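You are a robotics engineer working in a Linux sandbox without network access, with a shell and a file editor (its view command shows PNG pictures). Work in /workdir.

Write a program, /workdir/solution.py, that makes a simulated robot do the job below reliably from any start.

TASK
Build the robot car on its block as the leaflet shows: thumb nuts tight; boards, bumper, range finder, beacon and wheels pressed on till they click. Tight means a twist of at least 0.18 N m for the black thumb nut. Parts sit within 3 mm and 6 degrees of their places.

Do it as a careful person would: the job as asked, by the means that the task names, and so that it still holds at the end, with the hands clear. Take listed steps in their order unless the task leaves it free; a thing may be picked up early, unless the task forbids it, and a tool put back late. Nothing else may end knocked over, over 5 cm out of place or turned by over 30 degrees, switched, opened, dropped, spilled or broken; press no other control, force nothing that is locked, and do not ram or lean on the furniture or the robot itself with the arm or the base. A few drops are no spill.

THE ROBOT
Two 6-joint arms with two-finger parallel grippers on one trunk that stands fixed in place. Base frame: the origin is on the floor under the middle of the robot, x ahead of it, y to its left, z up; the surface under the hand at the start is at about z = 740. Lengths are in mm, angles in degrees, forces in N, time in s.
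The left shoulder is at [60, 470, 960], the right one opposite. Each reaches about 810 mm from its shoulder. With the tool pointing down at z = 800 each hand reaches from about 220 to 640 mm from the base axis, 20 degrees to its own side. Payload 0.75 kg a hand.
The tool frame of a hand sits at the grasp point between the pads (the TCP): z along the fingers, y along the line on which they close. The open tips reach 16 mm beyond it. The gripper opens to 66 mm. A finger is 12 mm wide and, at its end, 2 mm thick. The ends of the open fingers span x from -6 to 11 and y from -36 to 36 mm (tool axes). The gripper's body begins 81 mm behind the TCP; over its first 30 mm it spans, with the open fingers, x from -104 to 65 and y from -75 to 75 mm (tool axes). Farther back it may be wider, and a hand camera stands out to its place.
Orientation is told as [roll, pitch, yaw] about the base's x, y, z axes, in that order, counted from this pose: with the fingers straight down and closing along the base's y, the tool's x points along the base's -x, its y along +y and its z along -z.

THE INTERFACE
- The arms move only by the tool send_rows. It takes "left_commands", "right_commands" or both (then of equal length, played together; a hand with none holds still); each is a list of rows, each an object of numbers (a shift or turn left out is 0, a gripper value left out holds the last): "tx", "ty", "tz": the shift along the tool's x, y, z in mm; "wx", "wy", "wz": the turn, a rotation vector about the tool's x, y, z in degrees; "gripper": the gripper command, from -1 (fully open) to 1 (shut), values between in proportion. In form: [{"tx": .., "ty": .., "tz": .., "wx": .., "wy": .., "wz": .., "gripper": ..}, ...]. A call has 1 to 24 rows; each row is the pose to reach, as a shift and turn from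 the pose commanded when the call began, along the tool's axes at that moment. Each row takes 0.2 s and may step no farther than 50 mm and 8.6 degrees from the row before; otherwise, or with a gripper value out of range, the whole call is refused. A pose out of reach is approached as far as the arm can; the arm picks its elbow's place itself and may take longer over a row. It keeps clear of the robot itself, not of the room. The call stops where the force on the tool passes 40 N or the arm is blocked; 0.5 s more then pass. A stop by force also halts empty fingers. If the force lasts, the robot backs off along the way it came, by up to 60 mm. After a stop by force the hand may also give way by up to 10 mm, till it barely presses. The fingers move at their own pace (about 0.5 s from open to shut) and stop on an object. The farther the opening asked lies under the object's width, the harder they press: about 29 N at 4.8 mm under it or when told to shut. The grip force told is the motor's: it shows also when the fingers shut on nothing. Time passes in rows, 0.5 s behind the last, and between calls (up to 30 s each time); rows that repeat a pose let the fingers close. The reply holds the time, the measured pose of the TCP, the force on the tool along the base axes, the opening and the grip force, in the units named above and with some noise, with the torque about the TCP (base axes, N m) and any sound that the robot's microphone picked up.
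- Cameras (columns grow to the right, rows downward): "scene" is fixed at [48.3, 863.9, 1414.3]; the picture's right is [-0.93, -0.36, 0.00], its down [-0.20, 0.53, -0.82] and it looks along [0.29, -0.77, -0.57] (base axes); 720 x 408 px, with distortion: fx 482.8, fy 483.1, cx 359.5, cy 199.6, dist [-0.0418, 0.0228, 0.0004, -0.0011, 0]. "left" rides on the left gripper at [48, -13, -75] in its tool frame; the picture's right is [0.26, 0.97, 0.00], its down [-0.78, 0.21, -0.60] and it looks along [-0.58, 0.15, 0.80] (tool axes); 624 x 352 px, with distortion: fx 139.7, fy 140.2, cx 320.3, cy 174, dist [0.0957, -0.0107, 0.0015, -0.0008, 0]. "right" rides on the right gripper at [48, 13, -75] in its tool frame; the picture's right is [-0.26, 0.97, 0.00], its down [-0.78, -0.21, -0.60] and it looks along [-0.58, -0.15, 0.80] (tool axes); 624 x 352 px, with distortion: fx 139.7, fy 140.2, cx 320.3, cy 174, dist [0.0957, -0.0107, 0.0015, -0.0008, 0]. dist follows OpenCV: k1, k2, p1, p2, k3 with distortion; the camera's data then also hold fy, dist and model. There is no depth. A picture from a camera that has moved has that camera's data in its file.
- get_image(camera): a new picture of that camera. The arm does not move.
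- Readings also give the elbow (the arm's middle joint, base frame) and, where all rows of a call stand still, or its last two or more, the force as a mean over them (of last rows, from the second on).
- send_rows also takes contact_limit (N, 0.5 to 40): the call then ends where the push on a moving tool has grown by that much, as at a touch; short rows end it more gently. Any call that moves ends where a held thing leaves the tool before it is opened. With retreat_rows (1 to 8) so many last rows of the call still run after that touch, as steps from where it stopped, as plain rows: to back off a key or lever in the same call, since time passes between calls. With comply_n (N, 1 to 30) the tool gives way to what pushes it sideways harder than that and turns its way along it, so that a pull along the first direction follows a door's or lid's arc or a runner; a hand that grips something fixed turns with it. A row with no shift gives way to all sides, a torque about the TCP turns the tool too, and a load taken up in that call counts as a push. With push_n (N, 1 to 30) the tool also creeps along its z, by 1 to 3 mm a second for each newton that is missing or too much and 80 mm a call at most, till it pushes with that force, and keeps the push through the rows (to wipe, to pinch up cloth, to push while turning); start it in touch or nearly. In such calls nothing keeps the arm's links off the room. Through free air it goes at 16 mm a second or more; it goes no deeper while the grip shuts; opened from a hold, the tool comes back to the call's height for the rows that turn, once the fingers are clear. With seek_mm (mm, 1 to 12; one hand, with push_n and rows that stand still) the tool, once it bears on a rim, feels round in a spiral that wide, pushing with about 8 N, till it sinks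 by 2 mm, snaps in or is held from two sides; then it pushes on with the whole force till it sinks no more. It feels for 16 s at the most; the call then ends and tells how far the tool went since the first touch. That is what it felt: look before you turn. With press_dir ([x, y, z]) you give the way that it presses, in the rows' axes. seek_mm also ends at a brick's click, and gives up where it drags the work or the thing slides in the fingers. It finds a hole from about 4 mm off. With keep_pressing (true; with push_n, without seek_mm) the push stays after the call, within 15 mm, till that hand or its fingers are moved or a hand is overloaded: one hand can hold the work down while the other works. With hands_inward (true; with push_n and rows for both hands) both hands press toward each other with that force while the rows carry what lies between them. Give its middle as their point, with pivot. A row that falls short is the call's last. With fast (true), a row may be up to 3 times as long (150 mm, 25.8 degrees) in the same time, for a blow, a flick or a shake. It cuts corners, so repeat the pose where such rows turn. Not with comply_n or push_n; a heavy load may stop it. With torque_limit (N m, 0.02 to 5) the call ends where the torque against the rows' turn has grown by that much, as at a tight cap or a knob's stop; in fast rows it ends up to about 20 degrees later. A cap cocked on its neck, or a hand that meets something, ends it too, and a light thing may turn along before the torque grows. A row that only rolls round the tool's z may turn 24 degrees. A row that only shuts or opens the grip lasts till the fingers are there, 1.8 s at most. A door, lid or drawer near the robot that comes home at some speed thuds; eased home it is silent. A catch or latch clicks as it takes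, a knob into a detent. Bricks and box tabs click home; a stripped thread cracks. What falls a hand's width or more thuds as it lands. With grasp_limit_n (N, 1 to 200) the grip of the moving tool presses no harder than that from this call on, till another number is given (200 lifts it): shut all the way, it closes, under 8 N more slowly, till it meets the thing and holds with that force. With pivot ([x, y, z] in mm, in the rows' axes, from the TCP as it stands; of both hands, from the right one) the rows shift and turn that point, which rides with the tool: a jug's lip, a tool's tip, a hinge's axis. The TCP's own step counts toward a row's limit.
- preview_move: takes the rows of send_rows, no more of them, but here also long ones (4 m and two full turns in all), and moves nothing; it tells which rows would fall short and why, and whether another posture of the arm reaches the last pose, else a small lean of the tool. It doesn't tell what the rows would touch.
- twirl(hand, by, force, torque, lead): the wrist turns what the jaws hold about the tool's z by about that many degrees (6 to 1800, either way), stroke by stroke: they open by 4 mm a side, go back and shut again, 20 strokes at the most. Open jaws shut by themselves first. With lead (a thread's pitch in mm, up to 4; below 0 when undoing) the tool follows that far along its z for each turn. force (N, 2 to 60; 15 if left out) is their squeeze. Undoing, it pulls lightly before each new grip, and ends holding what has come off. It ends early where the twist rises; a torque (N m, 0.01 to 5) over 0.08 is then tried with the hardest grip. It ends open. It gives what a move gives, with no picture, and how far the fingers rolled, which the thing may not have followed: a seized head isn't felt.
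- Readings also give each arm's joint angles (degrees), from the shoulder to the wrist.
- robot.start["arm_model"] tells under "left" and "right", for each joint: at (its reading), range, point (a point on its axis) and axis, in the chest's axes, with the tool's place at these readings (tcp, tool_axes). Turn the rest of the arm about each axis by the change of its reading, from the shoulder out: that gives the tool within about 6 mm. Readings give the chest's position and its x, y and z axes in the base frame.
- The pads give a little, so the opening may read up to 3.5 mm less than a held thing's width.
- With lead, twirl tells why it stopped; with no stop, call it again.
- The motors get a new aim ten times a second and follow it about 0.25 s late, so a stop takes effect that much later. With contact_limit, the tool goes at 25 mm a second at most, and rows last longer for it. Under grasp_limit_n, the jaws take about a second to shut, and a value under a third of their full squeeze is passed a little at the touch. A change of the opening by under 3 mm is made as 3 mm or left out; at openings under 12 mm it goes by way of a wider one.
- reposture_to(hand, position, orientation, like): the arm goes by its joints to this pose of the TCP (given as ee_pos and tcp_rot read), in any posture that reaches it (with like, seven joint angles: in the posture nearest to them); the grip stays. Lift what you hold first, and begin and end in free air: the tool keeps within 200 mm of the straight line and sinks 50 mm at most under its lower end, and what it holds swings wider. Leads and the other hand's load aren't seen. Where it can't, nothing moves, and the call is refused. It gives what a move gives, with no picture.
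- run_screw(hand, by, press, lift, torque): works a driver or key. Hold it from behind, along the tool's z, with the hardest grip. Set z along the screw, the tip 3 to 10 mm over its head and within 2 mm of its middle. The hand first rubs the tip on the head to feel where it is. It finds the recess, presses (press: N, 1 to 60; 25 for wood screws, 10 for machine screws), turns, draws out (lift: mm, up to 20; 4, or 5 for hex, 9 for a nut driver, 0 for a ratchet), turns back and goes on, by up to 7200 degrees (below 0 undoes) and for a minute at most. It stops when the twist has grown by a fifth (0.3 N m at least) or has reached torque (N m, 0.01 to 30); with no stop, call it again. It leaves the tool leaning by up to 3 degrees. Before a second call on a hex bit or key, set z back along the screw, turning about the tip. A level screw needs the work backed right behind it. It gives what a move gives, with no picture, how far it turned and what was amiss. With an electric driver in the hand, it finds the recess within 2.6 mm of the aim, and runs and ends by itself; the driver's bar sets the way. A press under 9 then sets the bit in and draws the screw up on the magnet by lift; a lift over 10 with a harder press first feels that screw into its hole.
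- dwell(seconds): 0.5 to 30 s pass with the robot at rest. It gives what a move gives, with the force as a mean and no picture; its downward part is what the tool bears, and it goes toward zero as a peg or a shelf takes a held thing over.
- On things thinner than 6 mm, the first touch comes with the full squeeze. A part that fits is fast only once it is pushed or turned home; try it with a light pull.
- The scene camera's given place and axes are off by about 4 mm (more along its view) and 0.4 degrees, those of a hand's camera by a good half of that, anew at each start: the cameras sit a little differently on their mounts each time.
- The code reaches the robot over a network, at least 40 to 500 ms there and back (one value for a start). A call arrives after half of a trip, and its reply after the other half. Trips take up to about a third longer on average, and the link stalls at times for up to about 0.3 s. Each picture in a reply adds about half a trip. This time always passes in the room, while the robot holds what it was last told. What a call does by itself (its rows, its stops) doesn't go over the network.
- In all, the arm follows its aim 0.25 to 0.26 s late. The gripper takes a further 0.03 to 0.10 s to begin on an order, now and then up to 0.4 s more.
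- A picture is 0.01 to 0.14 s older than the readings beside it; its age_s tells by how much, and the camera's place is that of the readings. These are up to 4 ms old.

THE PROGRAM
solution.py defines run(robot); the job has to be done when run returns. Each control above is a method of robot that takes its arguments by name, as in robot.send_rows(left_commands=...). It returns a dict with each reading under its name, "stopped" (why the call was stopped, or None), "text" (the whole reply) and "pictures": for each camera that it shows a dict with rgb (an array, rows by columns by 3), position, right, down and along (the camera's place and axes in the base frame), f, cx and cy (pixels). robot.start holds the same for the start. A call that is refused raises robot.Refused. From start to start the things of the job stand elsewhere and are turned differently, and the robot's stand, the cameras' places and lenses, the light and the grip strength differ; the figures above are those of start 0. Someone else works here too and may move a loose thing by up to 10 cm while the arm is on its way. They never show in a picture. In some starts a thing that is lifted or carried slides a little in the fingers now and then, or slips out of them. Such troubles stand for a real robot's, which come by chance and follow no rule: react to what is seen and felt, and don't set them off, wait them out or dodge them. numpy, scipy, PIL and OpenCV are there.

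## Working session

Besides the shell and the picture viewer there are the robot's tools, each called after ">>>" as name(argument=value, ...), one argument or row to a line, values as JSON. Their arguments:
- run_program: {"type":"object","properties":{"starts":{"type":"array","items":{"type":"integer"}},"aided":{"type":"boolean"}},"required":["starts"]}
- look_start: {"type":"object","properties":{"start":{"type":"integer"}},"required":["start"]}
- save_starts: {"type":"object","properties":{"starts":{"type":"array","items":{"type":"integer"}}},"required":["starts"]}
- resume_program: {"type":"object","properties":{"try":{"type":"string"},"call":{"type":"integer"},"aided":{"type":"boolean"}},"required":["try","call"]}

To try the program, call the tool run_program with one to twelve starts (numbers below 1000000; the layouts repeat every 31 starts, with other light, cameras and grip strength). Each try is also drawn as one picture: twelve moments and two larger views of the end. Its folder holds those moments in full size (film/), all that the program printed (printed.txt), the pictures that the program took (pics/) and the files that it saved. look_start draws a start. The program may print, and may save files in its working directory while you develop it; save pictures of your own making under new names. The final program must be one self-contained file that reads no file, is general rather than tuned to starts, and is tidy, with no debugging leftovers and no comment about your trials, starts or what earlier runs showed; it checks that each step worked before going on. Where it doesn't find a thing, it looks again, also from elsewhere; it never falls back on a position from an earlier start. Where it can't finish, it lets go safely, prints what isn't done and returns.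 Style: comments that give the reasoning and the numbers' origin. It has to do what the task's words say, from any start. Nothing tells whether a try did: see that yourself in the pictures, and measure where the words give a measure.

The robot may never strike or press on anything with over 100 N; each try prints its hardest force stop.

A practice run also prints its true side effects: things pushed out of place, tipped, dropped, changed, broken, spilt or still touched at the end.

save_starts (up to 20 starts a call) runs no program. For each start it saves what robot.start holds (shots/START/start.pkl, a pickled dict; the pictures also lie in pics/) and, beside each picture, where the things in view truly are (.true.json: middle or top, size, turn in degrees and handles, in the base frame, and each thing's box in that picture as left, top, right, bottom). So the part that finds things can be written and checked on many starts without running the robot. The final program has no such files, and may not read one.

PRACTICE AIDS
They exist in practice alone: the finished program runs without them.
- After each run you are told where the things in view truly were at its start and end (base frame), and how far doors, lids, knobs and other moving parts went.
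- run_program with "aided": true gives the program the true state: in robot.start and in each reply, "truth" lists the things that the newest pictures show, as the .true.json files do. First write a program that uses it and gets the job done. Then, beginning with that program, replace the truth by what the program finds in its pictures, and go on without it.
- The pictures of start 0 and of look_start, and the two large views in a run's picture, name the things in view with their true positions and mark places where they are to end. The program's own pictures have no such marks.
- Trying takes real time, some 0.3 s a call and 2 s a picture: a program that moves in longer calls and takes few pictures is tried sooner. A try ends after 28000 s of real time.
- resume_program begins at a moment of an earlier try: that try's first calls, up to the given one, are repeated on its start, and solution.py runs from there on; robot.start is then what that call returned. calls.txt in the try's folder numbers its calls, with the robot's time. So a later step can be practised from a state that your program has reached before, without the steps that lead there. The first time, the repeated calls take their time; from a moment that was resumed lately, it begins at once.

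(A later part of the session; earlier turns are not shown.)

```bash
cd /workdir; cat src/h_plan.py; cat dev/rests.py
```

```text
# ----------------------------------------------------------------------------------------------
# Planning: which hand takes a part how, and where it is set down if one grip can't do it all.
# ----------------------------------------------------------------------------------------------

def finger_points(s):
    """Points on a finger: rings round the wedge, close together at its tip, and some on the rest."""
    wedge, *rest = finger_model(s)
    tip, waist = wedge.corners[[0, 1, 3, 2]], wedge.corners[[4, 5, 7, 6]]
    rings = [tip + (waist - tip) * share for share in (0, 0.05, 0.1, 0.17, 0.25, 0.35, 0.47, 0.6, 0.8, 1)]
    return np.vstack([ring + (np.roll(ring, 1, 0) - ring) * share for ring in rings for share in (0, 1 / 3, 2 / 3)]
                     + [surface(rest, 60)[0]] + [solid.corners for solid in rest])


# The rail, the hand camera, the housing opposite it and the wrist, within the span that the task tells.
BODY = [box((-25, 25), (-75, 75), (-111, -81), DARK), box((25, 66), (-30, 30), (-111, -70), DARK),
        box((-104, -25), (-35, 35), (-135, -90), DARK), box((-35, 35), (-35, 35), (-240, -111), DARK)]
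FINGER_POINTS = [finger_points(s) for s in SIDES]
BODY_POINTS = np.vstack([surface(BODY, 200)[0]] + [solid.corners for solid in BODY])
STEEPEST = 62.0         # degrees from upright; beyond it the rail meets the table
RELEASE = 5.0           # mm that the jaws open to let go
LIFT, HOVER = 22.0, 14.0    # mm that a part is lifted off the table, and held over its entry
NUT_PLAY = 6.0          # mm that the jaws open to go back round a nut
LEG_RISK = 3.0          # each grip and set-down is a risk of its own, as much as a very awkward posture
STANDOFF = 45.0         # mm from which the hand looks at a thing and comes in


def hand_points(opening):
    """The hand's outside, and the room each point needs: more, the farther it is from the tips."""
    points = np.vstack([p + Y * s * opening / 2 for s, p in zip(SIDES, FINGER_POINTS)] + [BODY_POINTS])
    return points, np.minimum(0.06 * (16 - points[:, 2]), 7)


OUTLINE = hand_points(30)[0][ConvexHull(hand_points(30)[0]).vertices]


def clearance(obstacles, points, margins=0.0, enough=15.0):
    """The least room between these points and the obstacles, beyond the margins."""
    margins, least = np.broadcast_to(margins, len(points)), enough
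    for node in obstacles:
        p = apply(inverse(node.world()), points)
        near = np.maximum(node.low - p, p - node.high).max(1) - margins < least
        if near.any():
            least = min(least, (distance(node.solids, p[near]) - margins[near]).min())
    return least


def backed(T, by):
    return T @ flat(0, 0, -by)


def strain(arm, tools, rise):
    """How awkward it is for an arm to take these poses and to rise from them; inf if it can't.
    Near the stretched arm a millimetre takes degrees of the shoulder, which has the most friction."""
    raised = tools.copy()
    raised[..., 2, 3] += rise
    q = arm.joints(np.array([tools, raised]))
    lean = np.degrees(np.arccos(np.clip(-tools[..., 2, 2], -1, 1)))
    room = np.minimum(q - LOWEST, HIGHEST - q).min((0, -1))
    cost = ((lean / 45) ** 2 + (q[0, ..., 5] / 250) ** 2 + 5 / (np.abs(room) + 1)
            + 4 * np.exp((LOWEST[2] - q[..., 2].min(0)) / 12))
    return np.where((lean < STEEPEST) & (room > 1.2), cost, np.inf)


class Leg:
    """One hand carries a part, held by a grip, from one pose to another; the last leg ends in its seat."""

    def __init__(self, part, arm, grip, start, end, last, cost):
        self.part, self.arm, self.grip = part, arm, grip
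        self.start, self.end, self.last, self.cost = start, end, last, cost


def efforts(arms, tools, rise):
    """The strain of these poses for one arm, then for the other; inf where the hand meets the table."""
    cost = np.full((len(arms), len(tools)), np.inf)
    possible = np.nonzero(tools[:, 2, 2] < 0)[0]
    possible = possible[(tools[possible, 2, :3] @ OUTLINE.T).min(1) + tools[possible, 2, 3] > TABLE_TOP]
    cost[:, possible] = [strain(arm, tools[possible], rise) for arm in arms]
    return cost.ravel()


def crowding(part, T, grip, seated, obstacles):
    """The cost of the hand's lack of room at a pose of the part, and on its way in or out."""
    points, margins = hand_points(min(grip.opening, grip.width + RELEASE) if seated else grip.opening)
    swept = np.vstack([apply(backed(grip.shut if seated else grip.T, by), points) for by in (0, 20, STANDOFF)])
    own = clearance([part], apply(part.world(), swept), 0.0, 4.0)
    aside = part.out * (1, 1, 0) * RELEASE * seated              # a wheel clicks before it is quite home
    room = clearance(obstacles, apply(T, swept) + aside, np.tile(margins, 3), 4.0) if own > 0.3 else 0
    return 0.25 * (4 - room) + max(1.5 - own, 0) if room > 0.3 else np.inf


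def cheapest(arms, part, grips, stops, goals, obstacles):
    """The first leg of the cheapest chain of up to three from where the part is, by way of stops, to
    one of the goals; with no goals, to any stop.

    cost holds a row for each pose of the part and a column for each hand and grip. Room for the
    hand is dear to work out, so it is only added where the cheapest chain passes.
    """
    starts = part.twins(part.world())
    poses = np.array(starts + stops + goals)
    kind = np.repeat([0, 1, 2], [len(starts), len(stops), len(goals)])
    meets, holds = np.array([grip.T for grip in grips]), np.array([grip.shut for grip in grips])
    cost = np.array([efforts(arms, T @ holds, part.entry + HOVER) if k == 2 else efforts(arms, T @ meets, LIFT)
                     for T, k in zip(poses, kind)])
    cost += np.tile([grip.cost for grip in grips], len(arms))
    turned_over = poses[:, 2, :3] @ poses[0, 2, :3] < 0.99
    cost[np.ix_(turned_over, np.tile([grip.rough for grip in grips], len(arms)))] = np.inf
    cost[np.ix_(kind == 2, np.tile([grip.fetch for grip in grips], len(arms)))] = np.inf
    columns = np.nonzero(np.isfinite(cost).sum(0) > 1)[0]
    cost, checked = cost[:, columns], set()
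    while len(columns):
        total, trail, best = np.where(kind == 0, 0.0, np.inf), [], (np.inf, 0, 0)
        for depth in range(3 if stops and goals else 1):
            rows = np.nonzero(total + LEG_RISK < best[0])[0]
            if not len(rows):
                break
            taken = total[rows, None] + cost[rows]
            left = taken.min(0) + cost + LEG_RISK
            trail.append((rows[taken.argmin(0)], left.argmin(1)))
            total = left.min(1)
            finished = np.where(kind == kind[-1], total, np.inf)
            best = min(best, (finished.min(), depth, finished.argmin()))
            total[kind != 1] = np.inf
        if not np.isfinite(best[0]) or kind[-1] == 0:
            break
        chain, end = [], best[2]
        for came_from, held_by in trail[best[1]::-1]:
            chain.append((came_from[held_by[end]], held_by[end], end))
            end = chain[-1][0]
        fresh = {(row, column) for a, column, b in chain for row in (a, b)} - checked
        for row, column in fresh or [chain[-1][:2]]:
            arm, grip = arms[columns[column] // len(grips)], grips[columns[column] % len(grips)]
            if not fresh:
                return Leg(part, arm, grip, poses[row], poses[chain[-1][2]], kind[chain[-1][2]] == 2, best[0])
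            cost[row, column] += crowding(part, poses[row], grip, kind[row] == 2, obstacles)
            if arm.over_platform(arm.joints(poses[row] @ grip.T), np.vstack([OUTLINE, OUTLINE - Z * STANDOFF])) < 3:
                cost[row, column] = np.inf
        checked |= fresh
    return None


def askew(part):
    """The level grips, turned about the vertical: with them the tool can lean toward a far part that
    lies across its way."""
    up, grips = part.world()[2, :3], []
    for grip, yaw in itertools.product(part.grips, (15, -15, 30, -30, 45, -45)):
        width = (grip.width + 10 * np.sin(np.radians(abs(yaw)))) / np.cos(np.radians(yaw))      # a tip is 10 wide
        if abs(grip.T[:3, 1] @ up) < 0.05 and grip.T[:3, 2] @ up < -0.4 and width < FULLY_OPEN - 3:
            pinch = pose(apply(grip.T, PINCH))
            grips.append(Grip(pinch @ pose(R=turn(up * yaw)) @ inverse(pinch) @ grip.T, width, 12,
                              grip.cost + 3 + abs(yaw) / 10, rough=True))
    return grips


def free_poses(part, rests, obstacles):
    """Poses on the table with room round the part and its grip near both arms: for each of these
    rests and each yaw the best three."""
    free = np.uint8(relief(obstacles) == 0)
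    free[:TABLE_AREA[0][0] - MAP_CORNER[0]] = 0
    room = cv2.distanceTransform(free, cv2.DIST_L2, 3)
    places, poses = lattice((230, 470), (-210, 210), 10), []
    for R in rests:
        for yaw in range(0, 360, 15):
            T = part.resting(turn(Z * yaw) @ R)
            T = shifted(T, -apply(T @ part.grips[0].T, PINCH) * (1, 1, 0))
            least = room[on_map(places[:, None] + apply(T, np.vstack([part.skin[0], part.corners[::3]])))].min(1)
            worth = np.where(least > 8, np.minimum(least, 40) - 0.15 * np.linalg.norm(places - (310, 0, 0), axis=1), -np.inf)
            for _ in range(3):
                if np.isfinite(worth.max()):
                    poses.append(shifted(T, places[worth.argmax()]))
                    worth[np.linalg.norm(places - places[worth.argmax()], axis=1) < 50] = -np.inf
    return poses


def plan(arms, part, goals, obstacles):
    """The next leg of a part's way to one of the goals, or None."""
    leg = cheapest(arms, part, part.grips, [], goals, obstacles) if goals else None
    if leg is not None and leg.cost < 3 * LEG_RISK + 0.5:        # two legs cost that much at best
        return leg
    # It is set down as it lies now, or upright; only if that doesn't do, on any face.
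    now = part.nearest_rest()[0]
    for choice in ([now] + [np.eye(3)] * int(now[2, 2] < 0.7 and part.axis[2]), [now] + part.rests):
        if leg := cheapest(arms, part, part.grips + askew(part), free_poses(part, choice, obstacles), goals, obstacles):
            break
    return leg


def stroke(arms, nut, seat, obstacles):
    """The hand, the grip and the yaws with which a nut on its stud can be turned farthest at a time.

    A hand that has to lean to reach the nut swings round it on a cone.
    """
    yaws, best = np.arange(0, -720, -4), (0, None)
    turns = np.array([seat @ flat(0, 0, 0, yaw) for yaw in yaws])
    points, margins = hand_points(nut.grips[0].width + NUT_PLAY)
    for grip in sorted((g for g in nut.grips if g.T[2, 2] < -0.5 and g.T[1, 1] > 0), key=lambda g: g.T[2, 2]):
        tools = turns @ grip.T
        for arm in arms:
            good = strain(arm, tools, nut.thread + 6) < 3.2
            if min(good.sum() * 2, 300) <= best[0]:
                continue
            room = [ok and clearance(obstacles, apply(T, points), margins, 1.0) >= 1
                    for ok, T in zip(good[:90], tools)]
            good &= np.tile(room, 2)
            joined = good[1:] & good[:-1] & (np.abs(np.diff(arm.joints(tools), axis=0)).max(1) < 15)
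            ends = np.nonzero(np.diff(np.r_[0, joined, 0]))[0].reshape(-1, 2)
            for first, last in ends:
                spare = max(last - first - 75, 0) // 2
                run = yaws[first + spare:last + 1 - spare]
                best = max(best, (min(run[0] - run[-1], 300), (arm, grip, run)), key=lambda b: b[0])
    return best[1]
"python dev/rests.py RUN names... : plans from every rest"
exec(open('/workdir/dev/lib.py').read())
run=sys.argv[1];b=offline(run,min(int(f.split('cp')[-1][:-4]) for f in glob.glob(f'/workdir/runs/{run}*/cp*.pkl')));rng=np.random.default_rng(1)
lean=lambda T:int(round(np.degrees(np.arccos(-T[2,2].clip(-1,1)))))
up=lambda T:(lambda u:'-+'[int(u[np.abs(u).argmax()]>0)]+'xyz'[np.abs(u).argmax()]+('~' if np.abs(u).max()<.97 else ''))(T[2,:3])
for p in b.parts:
    home=p.T.copy();c0=p.centre()
    if any(n in p.name for n in sys.argv[2:]):
        for R in p.rests:
            o=[];t0=time.time()
            for trial in range(3):
                while 1:
                    u=rng.uniform();c=c0*u+(1-u)*b.seat(p)[:3,3]+rng.normal(0,50,3)
                    p.T=shifted(p.resting(turn(Z*rng.uniform(0,360))@R),c*(1,1,0));pts=apply(p.T,np.vstack([p.corners,p.skin[0]]))
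                    if clearance([n for n in b.obstacles(p) if n is not b.table],pts*(1,1,0)+Z*782)>8 and clearance([n for n in b.obstacles(p) if n is not b.table],pts)>8 and c[0]>220: break
                s=f'({c[0]:.0f},{c[1]:.0f})';saved={q:q.T.copy() for q in b.parts}
                try:
                    for k in range(6):
                        l=b.next_leg(p);q=l.part
                        s+=f' {"" if q is p else "<"+q.name+">"}{l.arm.side[0]}{lean(l.start@l.grip.T)}/{lean(l.end@l.grip.T)}'+'R'*l.grip.rough+('' if l.last else up(l.end))
                        q.T=l.end
                        if q.nearest_rest()[1]>5 and not l.last: q.T=shifted(q.resting(turn(Z*heading(l.end[:3,0]))@q.lying),q.centre()*(1,1,0));s+='TIP'
                        if l.last: break
                    else: s+=' LOOP'
                except Failed: s+=' NONE'
                for q,T in saved.items(): q.T=T
                o.append(s)
            print(p.name,up(pose(R=R)),f'{time.time()-t0:.0f}s',' | '.join(o),flush=True)
    p.T=b.seat(p);p.fitted=True;p.attach(b.chassis)
```

```bash
cd /workdir; cat src/i_move.py
```

```text
# ----------------------------------------------------------------------------------------------
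# Handling: taking a part up, carrying it and letting it go.
# ----------------------------------------------------------------------------------------------

ROOM = 20.0             # mm kept from everything on a long move; the joints trail by up to half of it
MOVED = 125.0           # mm round its place in which a part is looked for first: it may be moved by 100
# Six-steps in the tool's axes: how a part sits off in the jaws as a rule (it can pivot about y), and how
# it may have slid along the pads or been wrenched round.
IN_GRIP = np.array([0.7, 0.4, 0.5, 0.5, 2, 0.7])
SLIDES = grid(evenly(9, 1.5), [0], evenly(9, 1.5) + 3, [0], evenly(15, 3), [0])
WRENCHES = grid([0], [0], evenly(1.5, 1.5), evenly(9, 1.5), evenly(3, 3), evenly(9, 1.5))
# Six-steps in the room's axes: how a part may have come to lie on a rim.
SHIFTS = grid(evenly(6, 1.5), evenly(6, 1.5), evenly(7.5, 1.5) + 1.5, [0], [0], [0])
TILTS = grid([0], [0], evenly(3, 1.5), evenly(12, 4), evenly(12, 4), evenly(15, 3))


SHOWS = 0.55            # worth and agreement together: 0.6 to 1.5 for the part itself


def spokes(wheel, evidence):
    """The way that a wheel's spokes face, in its own axes. On that side a ring round the hub is light
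    and dark five times: that makes up a third or more of its changes, and under a sixth on the other."""
    vote = 0.0
    for e in evidence:
        eye = apply(inverse(wheel.T), e.view.camera.T[:3, 3])
        face = Y * np.sign(eye[1]) * 11
        ring = apply(wheel.T, np.insert(circle((0, 0), 15, 40), 1, 0, axis=1) + face)
        index, shows = e.pixels(apply(inverse(e.view.camera.T), ring))
        power = np.abs(np.fft.rfft(e.view.image.sum(2).take(index))) ** 2
        squarely = (eye - face) @ face / 11 / norm(eye - face)
        vote += face[1] * shows.all() * max(squarely - 0.2, 0) * (power[5] / (power[2:12].sum() + 1) - 0.25)
    note("spokes", vote)
    return Y * vote


def attitudes(part, sieve, lead):
    """How a part may lie that has about this outline: poses to fit from, their spreads, and a little
    extra for the likelier ones, which are on a face."""
    variants = sorted((sieve.near(lead @ G) for G in part.overturns()), key=lambda variant: -variant[0])
    found = [(T, (4, 4, 4, 8, 8, 8), 0.0) for _, T in variants[:5]]
    for _, part.T in variants[:10]:
        (R, tilt), centre = part.nearest_rest(), part.centre()
        T, on_table = shifted(part.resting(R), centre * (1, 1, 0)), part.raised() < 8
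        if tilt < 35:
            found.append((T, ON_TABLE, 0.05) if on_table else
                         (shifted(T, centre - apply(T, part.middle)), (4, 4, 4, 3, 3, 8), 0.02))
    return found


def clearly_better(agreement, than):
    return agreement > 1.3 * than + 0.05


class Handler(Bench):

    def obstacles(self, but=None):
        return [node for node in self.known() + self.unseen if node is not but]

    def use(self, arm):
        """Make room for this arm."""
        for other in self.arms:
            if other is not arm and norm(other.tool.T[:3, 3] - station(other.side, *PARKED)[:3, 3]) > 60:
                self.travel(other, station(other.side, *PARKED))

    def travel(self, arm, goal, width=None):
        """Go to a pose by the lowest arc that keeps clear; the shoulder lifts it in the middle."""
        points = hand_points(max(arm.width, width or 0))[0][::2]
        if arm.held:
            points = np.vstack([points, apply(arm.held.T, np.vstack([arm.held.corners, arm.held.skin[0]]))])
        obstacles, t = self.obstacles(arm.held), np.linspace(0, 1, 25)
        best = (-np.inf, None)
        for lift in (0, 2, 4, 7, 10, 14, 20, 28):
            wait = min(lift / 30, 0.2)
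            path = arm.q + np.outer(np.clip((t - wait) / (1 - 2 * wait), 0, 1), arm.joints(goal) - arm.q)
            path[:, 1] -= lift * np.minimum(1, np.minimum(t, 1 - t) / 0.3)
            swept = np.array([apply(arm.true_pose(q), points) for q in path])
            room = np.array([min(clearance(obstacles, p, 0.0, ROOM), arm.over_platform(q, points) + 8)
                             for p, q in zip(swept, path)])
            near_ends = [room[k] - 2 + 0.15 * np.linalg.norm(swept[:, 0] - swept[k, 0], axis=1) for k in (0, -1)]
            best = max(best, ((room - np.minimum(ROOM, np.minimum(*near_ends))).min(), path), key=lambda b: b[0])
            if best[0] >= 0:
                break
        note("travel", arm.side, best[0], arm.tool.T[:3, 3].round(), goal[:3, 3].round()) if best[0] < 0 else None
        self.check(arm, arm.follow(best[1], width=width))

    def check(self, arm, stopped):
        if arm.held and arm.width < 5:
            raise Failed(f"the {arm.held.name} fell out of the jaws")
        if stopped:
            raise Failed(f"the {arm.side} arm was stopped ({stopped})")

    def go(self, arm, goal, pace=0.4, free=True):
        self.check(arm, arm.follow(arm.line(goal), pace, free=free))

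    # Looking.

    def scene(self, arm, part):
        return self.with_last(part) + arm.fingers

    def inspect(self, arm, part, reaches=(6, 3), view=None):
        """Fit the tool and this part to a picture. Returns how well the part agrees."""
        view = view or arm.view()
        wanted = [node for node in self.car() + [self.studs] if node is not part] + [part]
        before, was = arm.tool.T, part.T  # dev
        agreement = arm.sight(view, self.scene(arm, part), [part], wanted, reaches)
        debug(self, arm, view, self.scene(arm, part), part, agreement, before, was)
        return agreement[part][0]

    def jostle(self, part, views, nodes):
        """Fit a part that may lie askew on something, near where it is taken to be."""
        for view, steps in itertools.product(views[:1], (SHIFTS, TILTS)):
            snap(view, nodes, [part], part, steps @ adjoint(inverse(part.world()) @ pose(part.centre())).T, 20)
        part.expect((2, 2, 2, 4, 4, 4), pose(part.centre()))
        return fit(views, nodes, [part], [part], (6, 4, 3))[part][0]

    def around(self, place, radius, pitch=4):
        cells = lattice((-radius, radius), (-radius, radius), pitch)
        return cells[np.linalg.norm(cells, axis=1) <= radius] + (*place[:2], 0)

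    def still_there(self, arm, part, view):
        """Whether no other place near by suits the part clearly better than the one remembered."""
        evidence = [Evidence(view, self.with_last(part)[:-1], arm.fingers)]
        remembered, places = part.T, self.around(part.centre(), MOVED) + Z * part.raised()
        stayed = self.fit_on_table(part, remembered, evidence, (12, 6, 3))
        there = part.T
        score, T = self.guess(part, evidence, places, remembered[:3, :3])
        moved, part.T = (0, there) if T is None else self.judge(part, T, evidence)
        shift, angle = part.off(there)
        note("there?", part.name, stayed, "else", score, moved, shift, angle)
        part.T = there
        return stayed > AGREES / 2 and (moved < max(AGREES, 1.25 * stayed) or (shift < 4 and angle < 10))

    def glances(self, stops):
        evidence = []
        for arm, T in stops:
            self.use(arm)
            self.travel(arm, T, FULLY_OPEN)
            evidence.append(self.glance(arm))
        return evidence

    def round_about(self, place, away, spins):
        """Views of a place from several sides, by the nearer arm as far as it can."""
        return [(arm, T) for arm in sorted(self.arms, key=lambda a: norm(SHOULDERS[a.side] - place))
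                for T in self.viewpoints(arm, place, away, spins, beside=60)][:len(spins)]

    def leads(self, part, evidence, spots):
        """Poses over these spots of the table, on it or on something, where something unknown shows."""
        spots = spots[(spots[:, 0] > TABLE_AREA[0][0])]
        cells = np.vstack([spots + Z * (TABLE_TOP + z) for z in range(6, 140, 6)])
        cells = cells[oddness(evidence, cells) > 0.6]
        room = np.min([distance(node.solids, apply(inverse(node.world()), cells))
                       for node in self.known() if node is not self.leaflet], 0)
        cells = cells[(room > 2) & (room < part.radius)]
        return Sieve(evidence, part).leads(cells) if len(cells) else []

    def look_for(self, part):
        """Look round the place where a part was last, then over the whole table, and closely at
        what may be the part."""
        part.attach(None)
        part.found, part.votes, evidence, last, tried = False, 0.0, [], part.T, []
        place = part.centre() * (1, 1, 0) + Z * (TABLE_TOP + 20)
        for stops, spots in ((self.round_about(place, 170, (-120, 0, 120)), self.around(place, 1.5 * MOVED, 6)),
                             ([(arm, station(arm.side, *s)) for arm in self.arms for s in SURVEY],
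                              lattice(*TABLE_AREA, 6) + Y * self.chassis.T[1, 3])):
            evidence += self.glances(stops)
            most = len(tried) + 3
            for T in self.leads(part, evidence, spots):
                lead = apply(T, part.middle)
                if len(tried) < most and all(norm(lead - other) > 30 for other in tried):
                    tried.append(lead)
                    if self.examine(part, lead, last):
                        return
        part.T = last
        raise Failed(f"the {part.name} can't be found")

    def examine(self, part, place, last):
        """Look at a place from four sides. Returns whether the part is there, and leaves it as it lies.
        Turned over, it may look much the same; then it is rather taken to have its old side up."""
        close = self.glances(self.round_about(place, 20 + part.radius, (-135, -45, 45, 135)))
        views, sieve, best = [e.view for e in close], Sieve(close, part), (0, last)
        for lead in self.leads(part, close, self.around(place, 25))[:1]:
            for part.T, spread, likely in attitudes(part, sieve, lead):
                part.expect(spread, pose(part.centre()))
                agreement = fit(views, self.with_last(part), [part], [part], (8, 5, 3))[part][0]
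                worth = sieve.worth(part.T[None, :3, :3], part.centre()[None])[0]
                gap = clearance(self.known(), apply(part.T, np.vstack([part.corners, part.skin[0]])))
                likely += part.T[2, :3] @ (0.04 * last[2, :3] + 0.01 * Z) - 0.04 * np.clip(abs(gap) - 1.5, 0, 6)
                note("examine", part.name, worth, agreement, likely, part.centre().round(), part.T[2, :3].round(1)) if worth + agreement + likely > best[0] - 0.1 else None
                if agreement > AGREES / 2 and worth + agreement > SHOWS:
                    best = max(best, (worth + agreement + likely, part.T), key=lambda b: b[0])
        part.T, part.found = best[1], best[0] > 0
        if part.found and part.axis[1] and spokes(part, close) @ part.out < 0:
            part.T = part.T @ pose(R=turn(X * 180))
        note("lies", part.name, part.found, part.centre().round(), part.T[2, :3].round(2), part.raised())
        return part.found

    def watch(self, arm, share=1.0):
        """See how the held part sits in the jaws. One picture hardly tells how far it has gone along the
        camera's view, so a slide is rather taken to go the way of its weight."""
        part, pinch = arm.held, arm.tool.T @ pose(PINCH)
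        if part.grip.rough:
            return
        view, nodes, was = arm.view(), self.scene(arm, part), part.T
        play = IN_GRIP + (0, 0, 0, part.grip.slant / 3, 0, 0)
        part.expect(play, pinch)
        (still, points), moved = fit([view], nodes, [part], [part], (5, 3))[part], []
        for steps, looser in ((SLIDES, (1.5, 1, 2, 1, 3, 1)), (WRENCHES, (1, 1, 1, 4, 1, 3))):
            part.T, shifts = was, steps[:, :3] @ pinch[:3, :3].T
            odds = 1 - 0.025 * np.linalg.norm(shifts[:, :2], axis=1) - 0.005 * np.abs(shifts[:, 2])
            snap(view, nodes, [part], part, steps @ adjoint(inverse(part.world()) @ pinch).T, 28, odds)
            part.expect(play * looser, pinch)
            moved.append((fit([view], nodes, [part], [part], (8, 5, 3))[part][0], part.T))
        agreement, part.T = max(moved, key=lambda m: m[0])
        if (agreement - still) * np.sqrt(points) > 1.8:        # the looser fit gains up to 1.3 by chance
            note("SLID", part.name, still, np.array([m[0] for m in moved]), step_of(inverse(pose(PINCH)) @ part.T @ inverse(was) @ pose(PINCH)), arm.width)
        else:
            part.T = was
        part.expect(play * share, pinch)
        if self.inspect(arm, part, (5, 3), view) < AGREES / 2:
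            raise Failed(f"the {part.name} doesn't show where it should be in the jaws")

    # Gripping and letting go.

    def approach(self, leg):
        """Bring the hand over the part and look. Returns whether it lies the way round that was planned for."""
        arm, part = leg.arm, leg.part
        part.T = leg.start
        self.use(arm)
        self.travel(arm, backed(part.T @ leg.grip.T, STANDOFF), leg.grip.opening)
        view = arm.view()
        if not self.still_there(arm, part, view):
            raise Failed(f"the {part.name} isn't where it was")
        part.expect(ON_TABLE, pose(part.centre()))
        self.inspect(arm, part, view=view)
        if part is self.breadboard:           # only its nubs tell its ends apart
            part.votes += rather(view, self.scene(arm, part), part, part.T @ flat(0, 0, 0, 180))
            note("FLIP" if part.votes < 0 else "votes", part.votes / 1e4)
            if part.votes < 0:
                part.T, part.votes = part.T @ flat(0, 0, 0, 180), -part.votes
                return False
        return True

    def pick(self, arm, part, grip):
        self.go(arm, backed(part.T @ grip.T, 16))
        part.expect((1.5, 1.5, 0.3, 0.2, 0.2, 2), pose(part.centre()))
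        if self.inspect(arm, part) < AGREES / 2:
            raise Failed(f"the {part.name} isn't where it was")
        arm.settle(backed(part.T @ grip.T, 16), (1, 1, 3), PINCH, 3)
        arm.settle(part.T @ grip.T, (1.2, 1.2, 1.0), PINCH, 4)
        note("gripping", part.name, arm.miss(part.T @ grip.T, PINCH))
        if part is self.deck:                 # the tips go down on it, to get all the height of the guides
            self.go(arm, shifted(part.T @ grip.T, -Z * 3), 0.2, free=False)
        arm.grip(0)
        note("width", arm.width, grip.width)
        if not (7 if grip.rough else grip.width - 5.7) < arm.width < grip.width + 2.3:      # the pads give by 1.7
            raise Failed(f"the jaws didn't get the {part.name}")
        lift = LIFT if part.raised() < 30 else max(LIFT, part.entry + HOVER)      # off the car, clear of its stud
        # The jaws have centred it and turned it square to themselves.
        six = step_of(inverse(arm.tool.T) @ part.T @ grip.T) * (1, 0, 1, 0, 1, 0)
        part.T, part.parent, part.grip, arm.held = step(six) @ inverse(grip.shut), arm.tool, grip, part
        self.go(arm, shifted(arm.tool.T, Z * lift))
        self.watch(arm)

    def holding(self, arm, T):
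        """The tool's pose at which the held part has the pose T."""
        return T @ inverse(arm.held.T)

    def has_room(self, arm, T):
        """Whether the hand can put the part there as it really holds it."""
        tool = self.holding(arm, T)
        room = clearance(self.obstacles(arm.held), apply(tool, hand_points(arm.width)[0]))
        note("room", room, arm.joints(tool)) if room < 0.5 or arm.slack(tool) < 0.7 else None
        return arm.slack(tool) > 0.1 and room > -1.5

    def let_go(self, arm, opening, parent=None):
        """The arm eases off first, or it would spring away and take the part along."""
        arm.send([arm.balanced()] * 2)
        if arm.held:
            arm.held.attach(parent)
        arm.held = None
        arm.grip(opening)
        arm.follow(arm.line(backed(arm.tool.T, STANDOFF)), 0.4)

    def set_down(self, arm, T):
        part = arm.held
        self.travel(arm, self.holding(arm, shifted(T, Z * LIFT)))
        self.watch(arm)
        self.go(arm, self.holding(arm, shifted(T, -Z * 1.5)), 0.25, free=False)
        self.let_go(arm, max(arm.width + 14, part.grip.opening))
        part.T, part.found = T, not part.grip.rough
        if part.found:
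            part.expect(ON_TABLE, pose(part.centre()))
            self.inspect(arm, part, (8, 5, 3))
```

```bash
cd /workdir; cat src/j_build.py
```

```text
# ----------------------------------------------------------------------------------------------
# Building.
# ----------------------------------------------------------------------------------------------

# A part goes in from about 1 mm off, and the arm scatters by half of that.
# The third number turns it, by so many mm at its ends.
PECKS = [(0, 0, 0), (0, 0, 0), *[(*p, 0) for p in circle((0, 0), 1.1, 6)[[0, 3, 1, 4, 2, 5]]], (0, 0, 1), (0, 0, -1),
         *[(*p, k % 3 - 1) for k, p in enumerate(circle((0, 0), 2.1, 11)[np.arange(11) * 4 % 11])]]
TIGHT = 0.18            # N m, from the task
IN_SEAT = (0.7, 0.7, 0.3, 0.2, 0.2, 2)        # the play that guides and studs leave a part
MOST_TILT = 4.0         # degrees at which a part still goes into guides that leave it 2 mm
MOST_LEGS, MOST_TROUBLES = 24, 8              # for one part


def tilted(T, angle):
    return [pose(T[:3, 3], turn((x, y, 0)) @ T[:3, :3]) for x, y in circle((0, 0), angle, 8)]


class Builder(Handler):

    def __init__(self, robot):
        super().__init__(robot)
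        self.done, self.leg = [], None

    def seat(self, part):
        """What goes on the deck goes where the deck really is."""
        on_deck = self.deck.fitted and part.seat[2, 3] == DECK_TOP and not part.thread
        return (self.deck.world() @ inverse(self.deck.seat) if on_deck else self.chassis.T) @ part.seat

    def next_leg(self, part):
        """If a loose part leaves no room for a grip, that part is taken out of the way first."""
        seats, obstacles = part.twins(self.seat(part)), self.obstacles(part)
        loose = [p for p in self.parts if p in obstacles and not p.fitted]
        for goals in (seats, [T for seat in seats for T in tilted(seat, MOST_TILT)]):
            if leg := plan(self.arms, part, goals, obstacles):
                return leg
            if wish := plan(self.arms, part, goals, [node for node in obstacles if node not in loose]):
                for other in loose:
                    if np.isinf(crowding(part, wish.start, wish.grip, False, [other])):
                        if leg := plan(self.arms, other, [], self.obstacles(other)):
                            return leg
        raise Failed(f"no hand has the reach and the room for the {part.name}")

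    def install(self, part):
        """After any trouble the hand is freed and the part looked for anew."""
        handled, troubles = part, 0
        for _ in range(MOST_LEGS):
            self.leg = None
            try:
                for lost in (handled, part):
                    if not lost.found:
                        self.look_for(lost)
                leg = self.leg = self.next_leg(part)
                handled = leg.part
                note("leg", handled.name, leg.arm.side, leg.cost, leg.last, "lean", [round(np.degrees(np.arccos(-(T @ leg.grip.T)[2, 2].clip(-1, 1)))) for T in (leg.start, leg.end)], apply(leg.grip.T, PINCH), "slant", leg.grip.slant, "ROUGH" * leg.grip.rough)
                if self.approach(leg):
                    self.pick(leg.arm, leg.part, leg.grip)
                    if leg.last:
                        return self.insert(leg.arm, part, part.twin(self.seat(part), leg.end))
                    self.set_down(leg.arm, leg.end)
            except Failed as trouble:
                print(f"Trouble: {trouble}.")
                note("TROUBLE", trouble)
                if self.leg:
                    self.withdraw(self.leg)
                handled.found, troubles = False, troubles + 1
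                if troubles == MOST_TROUBLES:
                    break
        raise Failed(f"the {part.name} couldn't be fitted")

    def withdraw(self, leg):
        """Free the hand: a part that it still holds goes back to where it was taken from."""
        arm, part = leg.arm, leg.arm.held
        if part and arm.width > 5:
            try:
                self.go(arm, shifted(arm.tool.T, part.out * (part.entry + HOVER)), 0.25, free=False)
                return self.set_down(arm, leg.start)
            except Failed as trouble:
                print(f"Trouble: {trouble}.")
                note("TROUBLE in withdrawing", trouble)
        self.let_go(arm, max(arm.width + RELEASE, leg.grip.opening))

    def pecks(self, arm, seat, mouth=(0, 0, 0)):
        """Lower the held part again and again, each time a little beside, and yield where its mouth
        has got to. Sliding it about on the rim instead would drag the chassis along."""
        part = arm.held
        axes, entry = np.c_[X, np.cross(part.out, X), part.out], part.entry

        def above(height, x=0.0, y=0.0, twist=0.0):
            yaw = np.degrees(twist / part.reach) * bool(part.period)
            return self.holding(arm, shifted(seat @ flat(0, 0, 0, yaw), axes @ (x, y, height)))

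        def off():
            return (apply(part.world(), mouth) - apply(seat, mouth)) @ axes

        self.travel(arm, above(entry + HOVER))
        self.watch(arm, 0.4)
        for count, beside in enumerate(PECKS):
            if not self.has_room(arm, shifted(seat, part.out * 3)):
                raise Failed(f"the {part.name} has slid too far in the jaws")
            self.go(arm, above(entry + 5, *beside), 0.25)
            if count % 3 == 0:
                self.watch(arm, 0.4)
            self.go(arm, above(max(entry - 9, -2), *beside), 0.1, free=False)
            note("peck", np.array(beside), off())
            yield off()
            self.go(arm, above(entry + 10, *off()[:2], beside[2]), free=False)
        raise Failed(f"the {part.name} doesn't go in")

    def insert(self, arm, part, seat):
        """Only at the very end of the arm's reach does a part go in tilted."""
        goal = max([seat] + tilted(seat, MOST_TILT / 2) + tilted(seat, MOST_TILT),
                   key=lambda T: min(arm.slack(self.holding(arm, shifted(T, -Z * 2))), 1.2))
        note("TILTED", turn_of(goal @ inverse(seat)), arm.slack(self.holding(arm, shifted(goal, -Z * 2)))) if goal is not seat else None
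        (self.hinge if part is self.deck else self.click_in if part.push else self.lower_in)(arm, goal)
        wide = np.vstack([apply(backed(arm.tool.T, by), hand_points(part.grip.opening)[0]) for by in (0, 20, STANDOFF)])
        roomy = clearance(self.obstacles(part), wide) > 3
        self.let_go(arm, part.grip.opening if roomy else min(part.grip.opening, part.grip.width + RELEASE), self.chassis)
        self.verify(arm, part, shifted(seat, Z * part.thread))

    def lower_in(self, arm, seat):
        """Heights are known to 2.5 mm or so; a part is in once it is 4 mm under the rim."""
        part = arm.held
        for off in self.pecks(arm, seat):
            if off[2] < max(part.entry - 4, part.thread + 3.5):
                self.go(arm, self.holding(arm, shifted(seat, (*off[:2], part.thread - 3))), 0.2, free=False)
                height = part.world()[2, 3] - seat[2, 3]
                note("lowered", height)
                if height < part.thread + 4:
                    return

    def click_in(self, arm, seat):
        """The guides are too low to tell their rim from the catch for sure, but the click tells.
        The part is pressed where it lands lower than it has so far, and now and then in any case."""
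        part, clicks, rim = arm.held, arm.clicks, arm.held.entry + 0.3
        try:
            for count, off in enumerate(self.pecks(arm, seat)):
                if arm.clicks == clicks and (off[2] < rim - 1.3 or count % 4 == 3):
                    self.press(arm, part.centre(), -part.out, part.push)
                    rim = min(rim, off[2] + 0.6)
                    if arm.clicks == clicks:      # the push may have turned it in the jaws
                        self.watch(arm)
                if arm.clicks > clicks:
                    return
        except Failed:
            if arm.clicks == clicks:              # what has clicked must never be pulled at
                raise

    def press(self, arm, point, way, most):
        """Push ever harder till something clicks, then ease off."""
        start, goal, clicks = arm.q.copy(), arm.q.copy(), arm.clicks
        for force in range(9, most + 1, 4):
            last, goal = goal, start + arm.bearing(start, point, way * force)
            stopped = arm.follow([last, goal], 0.3, free=False)
            note("press", force, arm.clicks - clicks, stopped and stopped[:60], arm.reply[arm.side + "_contact_force"])
            if stopped:                       # the robot has eased off by itself
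                return
            if arm.clicks > clicks:
                break
        arm.follow([goal, arm.q], 0.5, free=False)

    def hinge(self, arm, seat):
        """Thread the deck on the front stud with its rear end up, then swing that down on the other."""
        deck, front = arm.held, seat @ flat(-75, 0, 0)

        def swung(rear_up, beside=0.0):
            return front @ step((0, 0, 0, 0, -np.degrees(rear_up / 150), np.degrees(beside / 150))) @ flat(75, 0, 0)

        def over(x):
            """The height of the hole at x; the deck may tip in the jaws, so this takes a look."""
            self.watch(arm)
            note("hole", x, apply(inverse(seat) @ deck.world(), (x, 0, 0)))
            return apply(inverse(seat) @ deck.world(), (x, 0, 0))[2]

        off = next(off for off in self.pecks(arm, swung(10), (-75, 0, 0))
                   if off[2] < deck.entry - 4 and over(-75) < deck.entry - 3)
        off[2] = deck.entry - 7
        for beside in (0, 0, 1.2, -1.2, 0, 2.4, -2.4, 3.6, -3.6):
            self.go(arm, self.holding(arm, shifted(swung(11, beside), off)), 0.2, free=False)
            self.go(arm, self.holding(arm, shifted(swung(1, beside), off)), 0.1, free=False)
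            if over(75) < deck.entry - 2.5:
                return self.go(arm, self.holding(arm, shifted(seat, (*off[:2], -2.5))), 0.2, free=False)
        raise Failed("the deck doesn't go on the rear stud")

    def verify(self, arm, part, seat):
        """A part is in its seat if it has clicked, or unless it clearly shows to be raised or turned."""
        view, released = arm.view(), part.T
        seat = part.twin(seat, part.world())
        part.T = inverse(self.chassis.T) @ seat
        part.expect(IN_SEAT, pose(part.centre()))
        seated, T = self.inspect(arm, part, view=view), part.T
        part.T = released
        elsewhere = self.jostle(part, [view], self.scene(arm, part))
        if not clearly_better(elsewhere, max(seated, 0.75 * AGREES)):
            part.T = T
        rise = part.centre()[2] - apply(seat, part.middle)[2]
        yaw = abs(turn_of(inverse(seat) @ part.world())[2]) * bool(part.period)
        note("placed", part.name, seated, "else", elsewhere, rise, yaw)
        if not part.push and max(rise, np.radians(yaw) * part.reach) > 2.5:
            raise Failed(f"the {part.name} sits {rise:.0f} mm high and {yaw:.0f} degrees askew")
        part.T, part.fitted = T, True

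    def tighten(self, nut):
        """Whether a nut has gone down only shows from the side."""
        way = stroke(self.arms, nut, self.seat(nut), self.obstacles(nut))
        if way is None:
            raise Failed(f"no hand has room to turn the {nut.name}")
        arm, grip, yaws = way
        for _ in range(4):
            try:
                self.screw(nut, arm, grip, yaws)
                for T in itertools.islice(self.viewpoints(arm, nut.centre(), 60, (0, 40, -40), 40), 1):
                    self.travel(arm, T)
                return self.verify(arm, nut, self.seat(nut))
            except Failed as trouble:
                print(f"Trouble: {trouble}.")
                note("TROUBLE", trouble)
                self.let_go(arm, grip.width + 14)
        raise Failed(f"the {nut.name} isn't tight")

    def screw(self, nut, arm, grip, yaws):
        """Run a nut down stroke by stroke, counting its turns, then turn on till the jaws slip, which they
        do at 0.4 N m or so."""
        seat, opening, longest = self.seat(nut), grip.width + NUT_PLAY, yaws[0] - yaws[-1]

        def height():
            return nut.T[2, 3] - DECK_TOP

        def sink(by):
            nut.T = shifted(nut.seat, Z * np.clip(height() - by, 0, nut.thread))

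        def tools(span):
            """Aimed 1 mm low, so that the hand never lifts the car by the nut."""
            return np.array([seat @ flat(0, 0, height() - 1, yaw) @ grip.T for yaw in yaws if yaw <= yaws[-1] + span])

        def swing(span, width, pieces=1, **options):
            """Go back with open jaws, then clockwise. Returns the torque read after each piece."""
            path, twists = arm.joints(tools(span)), []
            back = arm.joints(tools(longest))[::-1]
            back = back[np.abs(back - arm.q).sum(1).argmin():len(path)]
            self.check(arm, arm.follow(np.vstack([arm.q, back[1:], path[0]]), width=opening))
            for piece in np.array_split(path[1:], pieces):
                stopped = arm.follow(np.vstack([arm.q, piece]), width=width, free=False, **options)
                twists.append(np.nan if stopped else arm.reply[arm.side + "_wrist_torque"][2])
            note(span, stopped and stopped[:70], height(), arm.width, np.array(twists), arm.miss(tools(span)[-1], PINCH))
            if arm.width < grip.width - 4:
                raise Failed(f"the jaws missed the {nut.name}")
            return np.array(twists)

        sink(0)
        note("stroke", arm.side, np.degrees(np.arccos(-grip.T[2, 2])), yaws[0], yaws[-1], height())
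        self.use(arm)
        self.travel(arm, backed(tools(0)[0], STANDOFF), opening)
        self.sight_car(arm, arm.view())
        arm.settle(tools(0)[0], (1.2, 1.2, 1.5), PINCH, 3)
        count = 0
        while height() > 0.4:
            # In a long stroke the jaws would walk off a tight nut, so the last turns stop at a rising twist.
            span, count = min(longest, max(height() * 360 - 100, 36)), count + 1
            if np.isnan(swing(span, 0, **({"torque_limit": 0.15} if height() < 2.5 else {}))[0]):
                break
            sink(span / 360)
            if count % (1 + 280 // longest) == 0:
                self.sight_car(arm, arm.view())
        # The torque that is read holds the joints' friction; strokes with open jaws tell how much at most.
        # The knurl makes the jaws' hold rise and fall every 30 degrees, so it is read thrice a stroke.
        friction, twists = np.nanmax([0, *swing(36, opening, 3), *swing(36, opening, 3)]), [0, 0]
        while len(twists) < 1100 // min(longest, 36) and sorted(twists)[-2] < 1.5 * TIGHT:
            twists.append(np.nan_to_num(swing(36, 0, 3) - friction).max())
            sink(min(longest, 36) / 360)
        note("twists", np.array(twists))
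        self.let_go(arm, opening)
        if sorted(twists)[-2] < TIGHT:
            raise Failed(f"the {nut.name} didn't get tight")

    def review(self):
        """Look at both ends of the finished car from both sides. Returns the outer parts that never show."""
        outside = [part for part in self.parts if part.seat[2, 3] > 30 or "wheel" in part.name or part.name == "bumper"]
        best = dict.fromkeys(outside, 0.0)
        for arm, end in itertools.product(self.arms, (-90, 40)):
            self.use(arm)
            for T in itertools.islice(self.viewpoints(arm, self.deck.centre() + X * end, 150, (0, 30, -30), 35), 1):
                self.travel(arm, T, FULLY_OPEN)
                seen = arm.sight(arm.view(), self.known() + arm.fingers, [], self.car())
                best = {part: max(best[part], seen[part][0]) for part in outside}
        note("review", {part.name: round(agreement, 2) for part, agreement in best.items()})
        return [part for part in outside if best[part] < AGREES / 2]

    def build(self):
        self.find_all(self.survey())
        for part in self.parts:
            if not part.found:                # it would be an obstacle that isn't known
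                with contextlib.suppress(Failed):
                    self.look_for(part)
        checkpoint(self, "found")  # dev
        self.assemble()  # dev

    def assemble(self):  # dev
        for part in self.parts:
            if part.fitted: continue  # dev
            self.install(part)
            if part.thread:
                self.tighten(part)
            self.done.append(part)
            checkpoint(self, part.name)  # dev
        for part in self.review():
            self.done.remove(part)

    def rest(self):
        """Put down what a hand still holds, and take both hands away."""
        for arm in self.arms:
            with contextlib.suppress(Failed):
                if arm.held:
                    self.withdraw(self.leg)
                self.travel(arm, station(arm.side, *PARKED), FULLY_OPEN)


def run(robot):
    builder = Builder(robot)
    try:
        builder.build()
    except Exception as trouble:              # whatever it is, the hands have to let go safely
        print(f"Stopped: {trouble}.")
    builder.rest()
    missing = [part.name for part in builder.parts if part not in builder.done]
    print("Not done: " + ", ".join(missing) + "." if missing else "The car is built.")
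```

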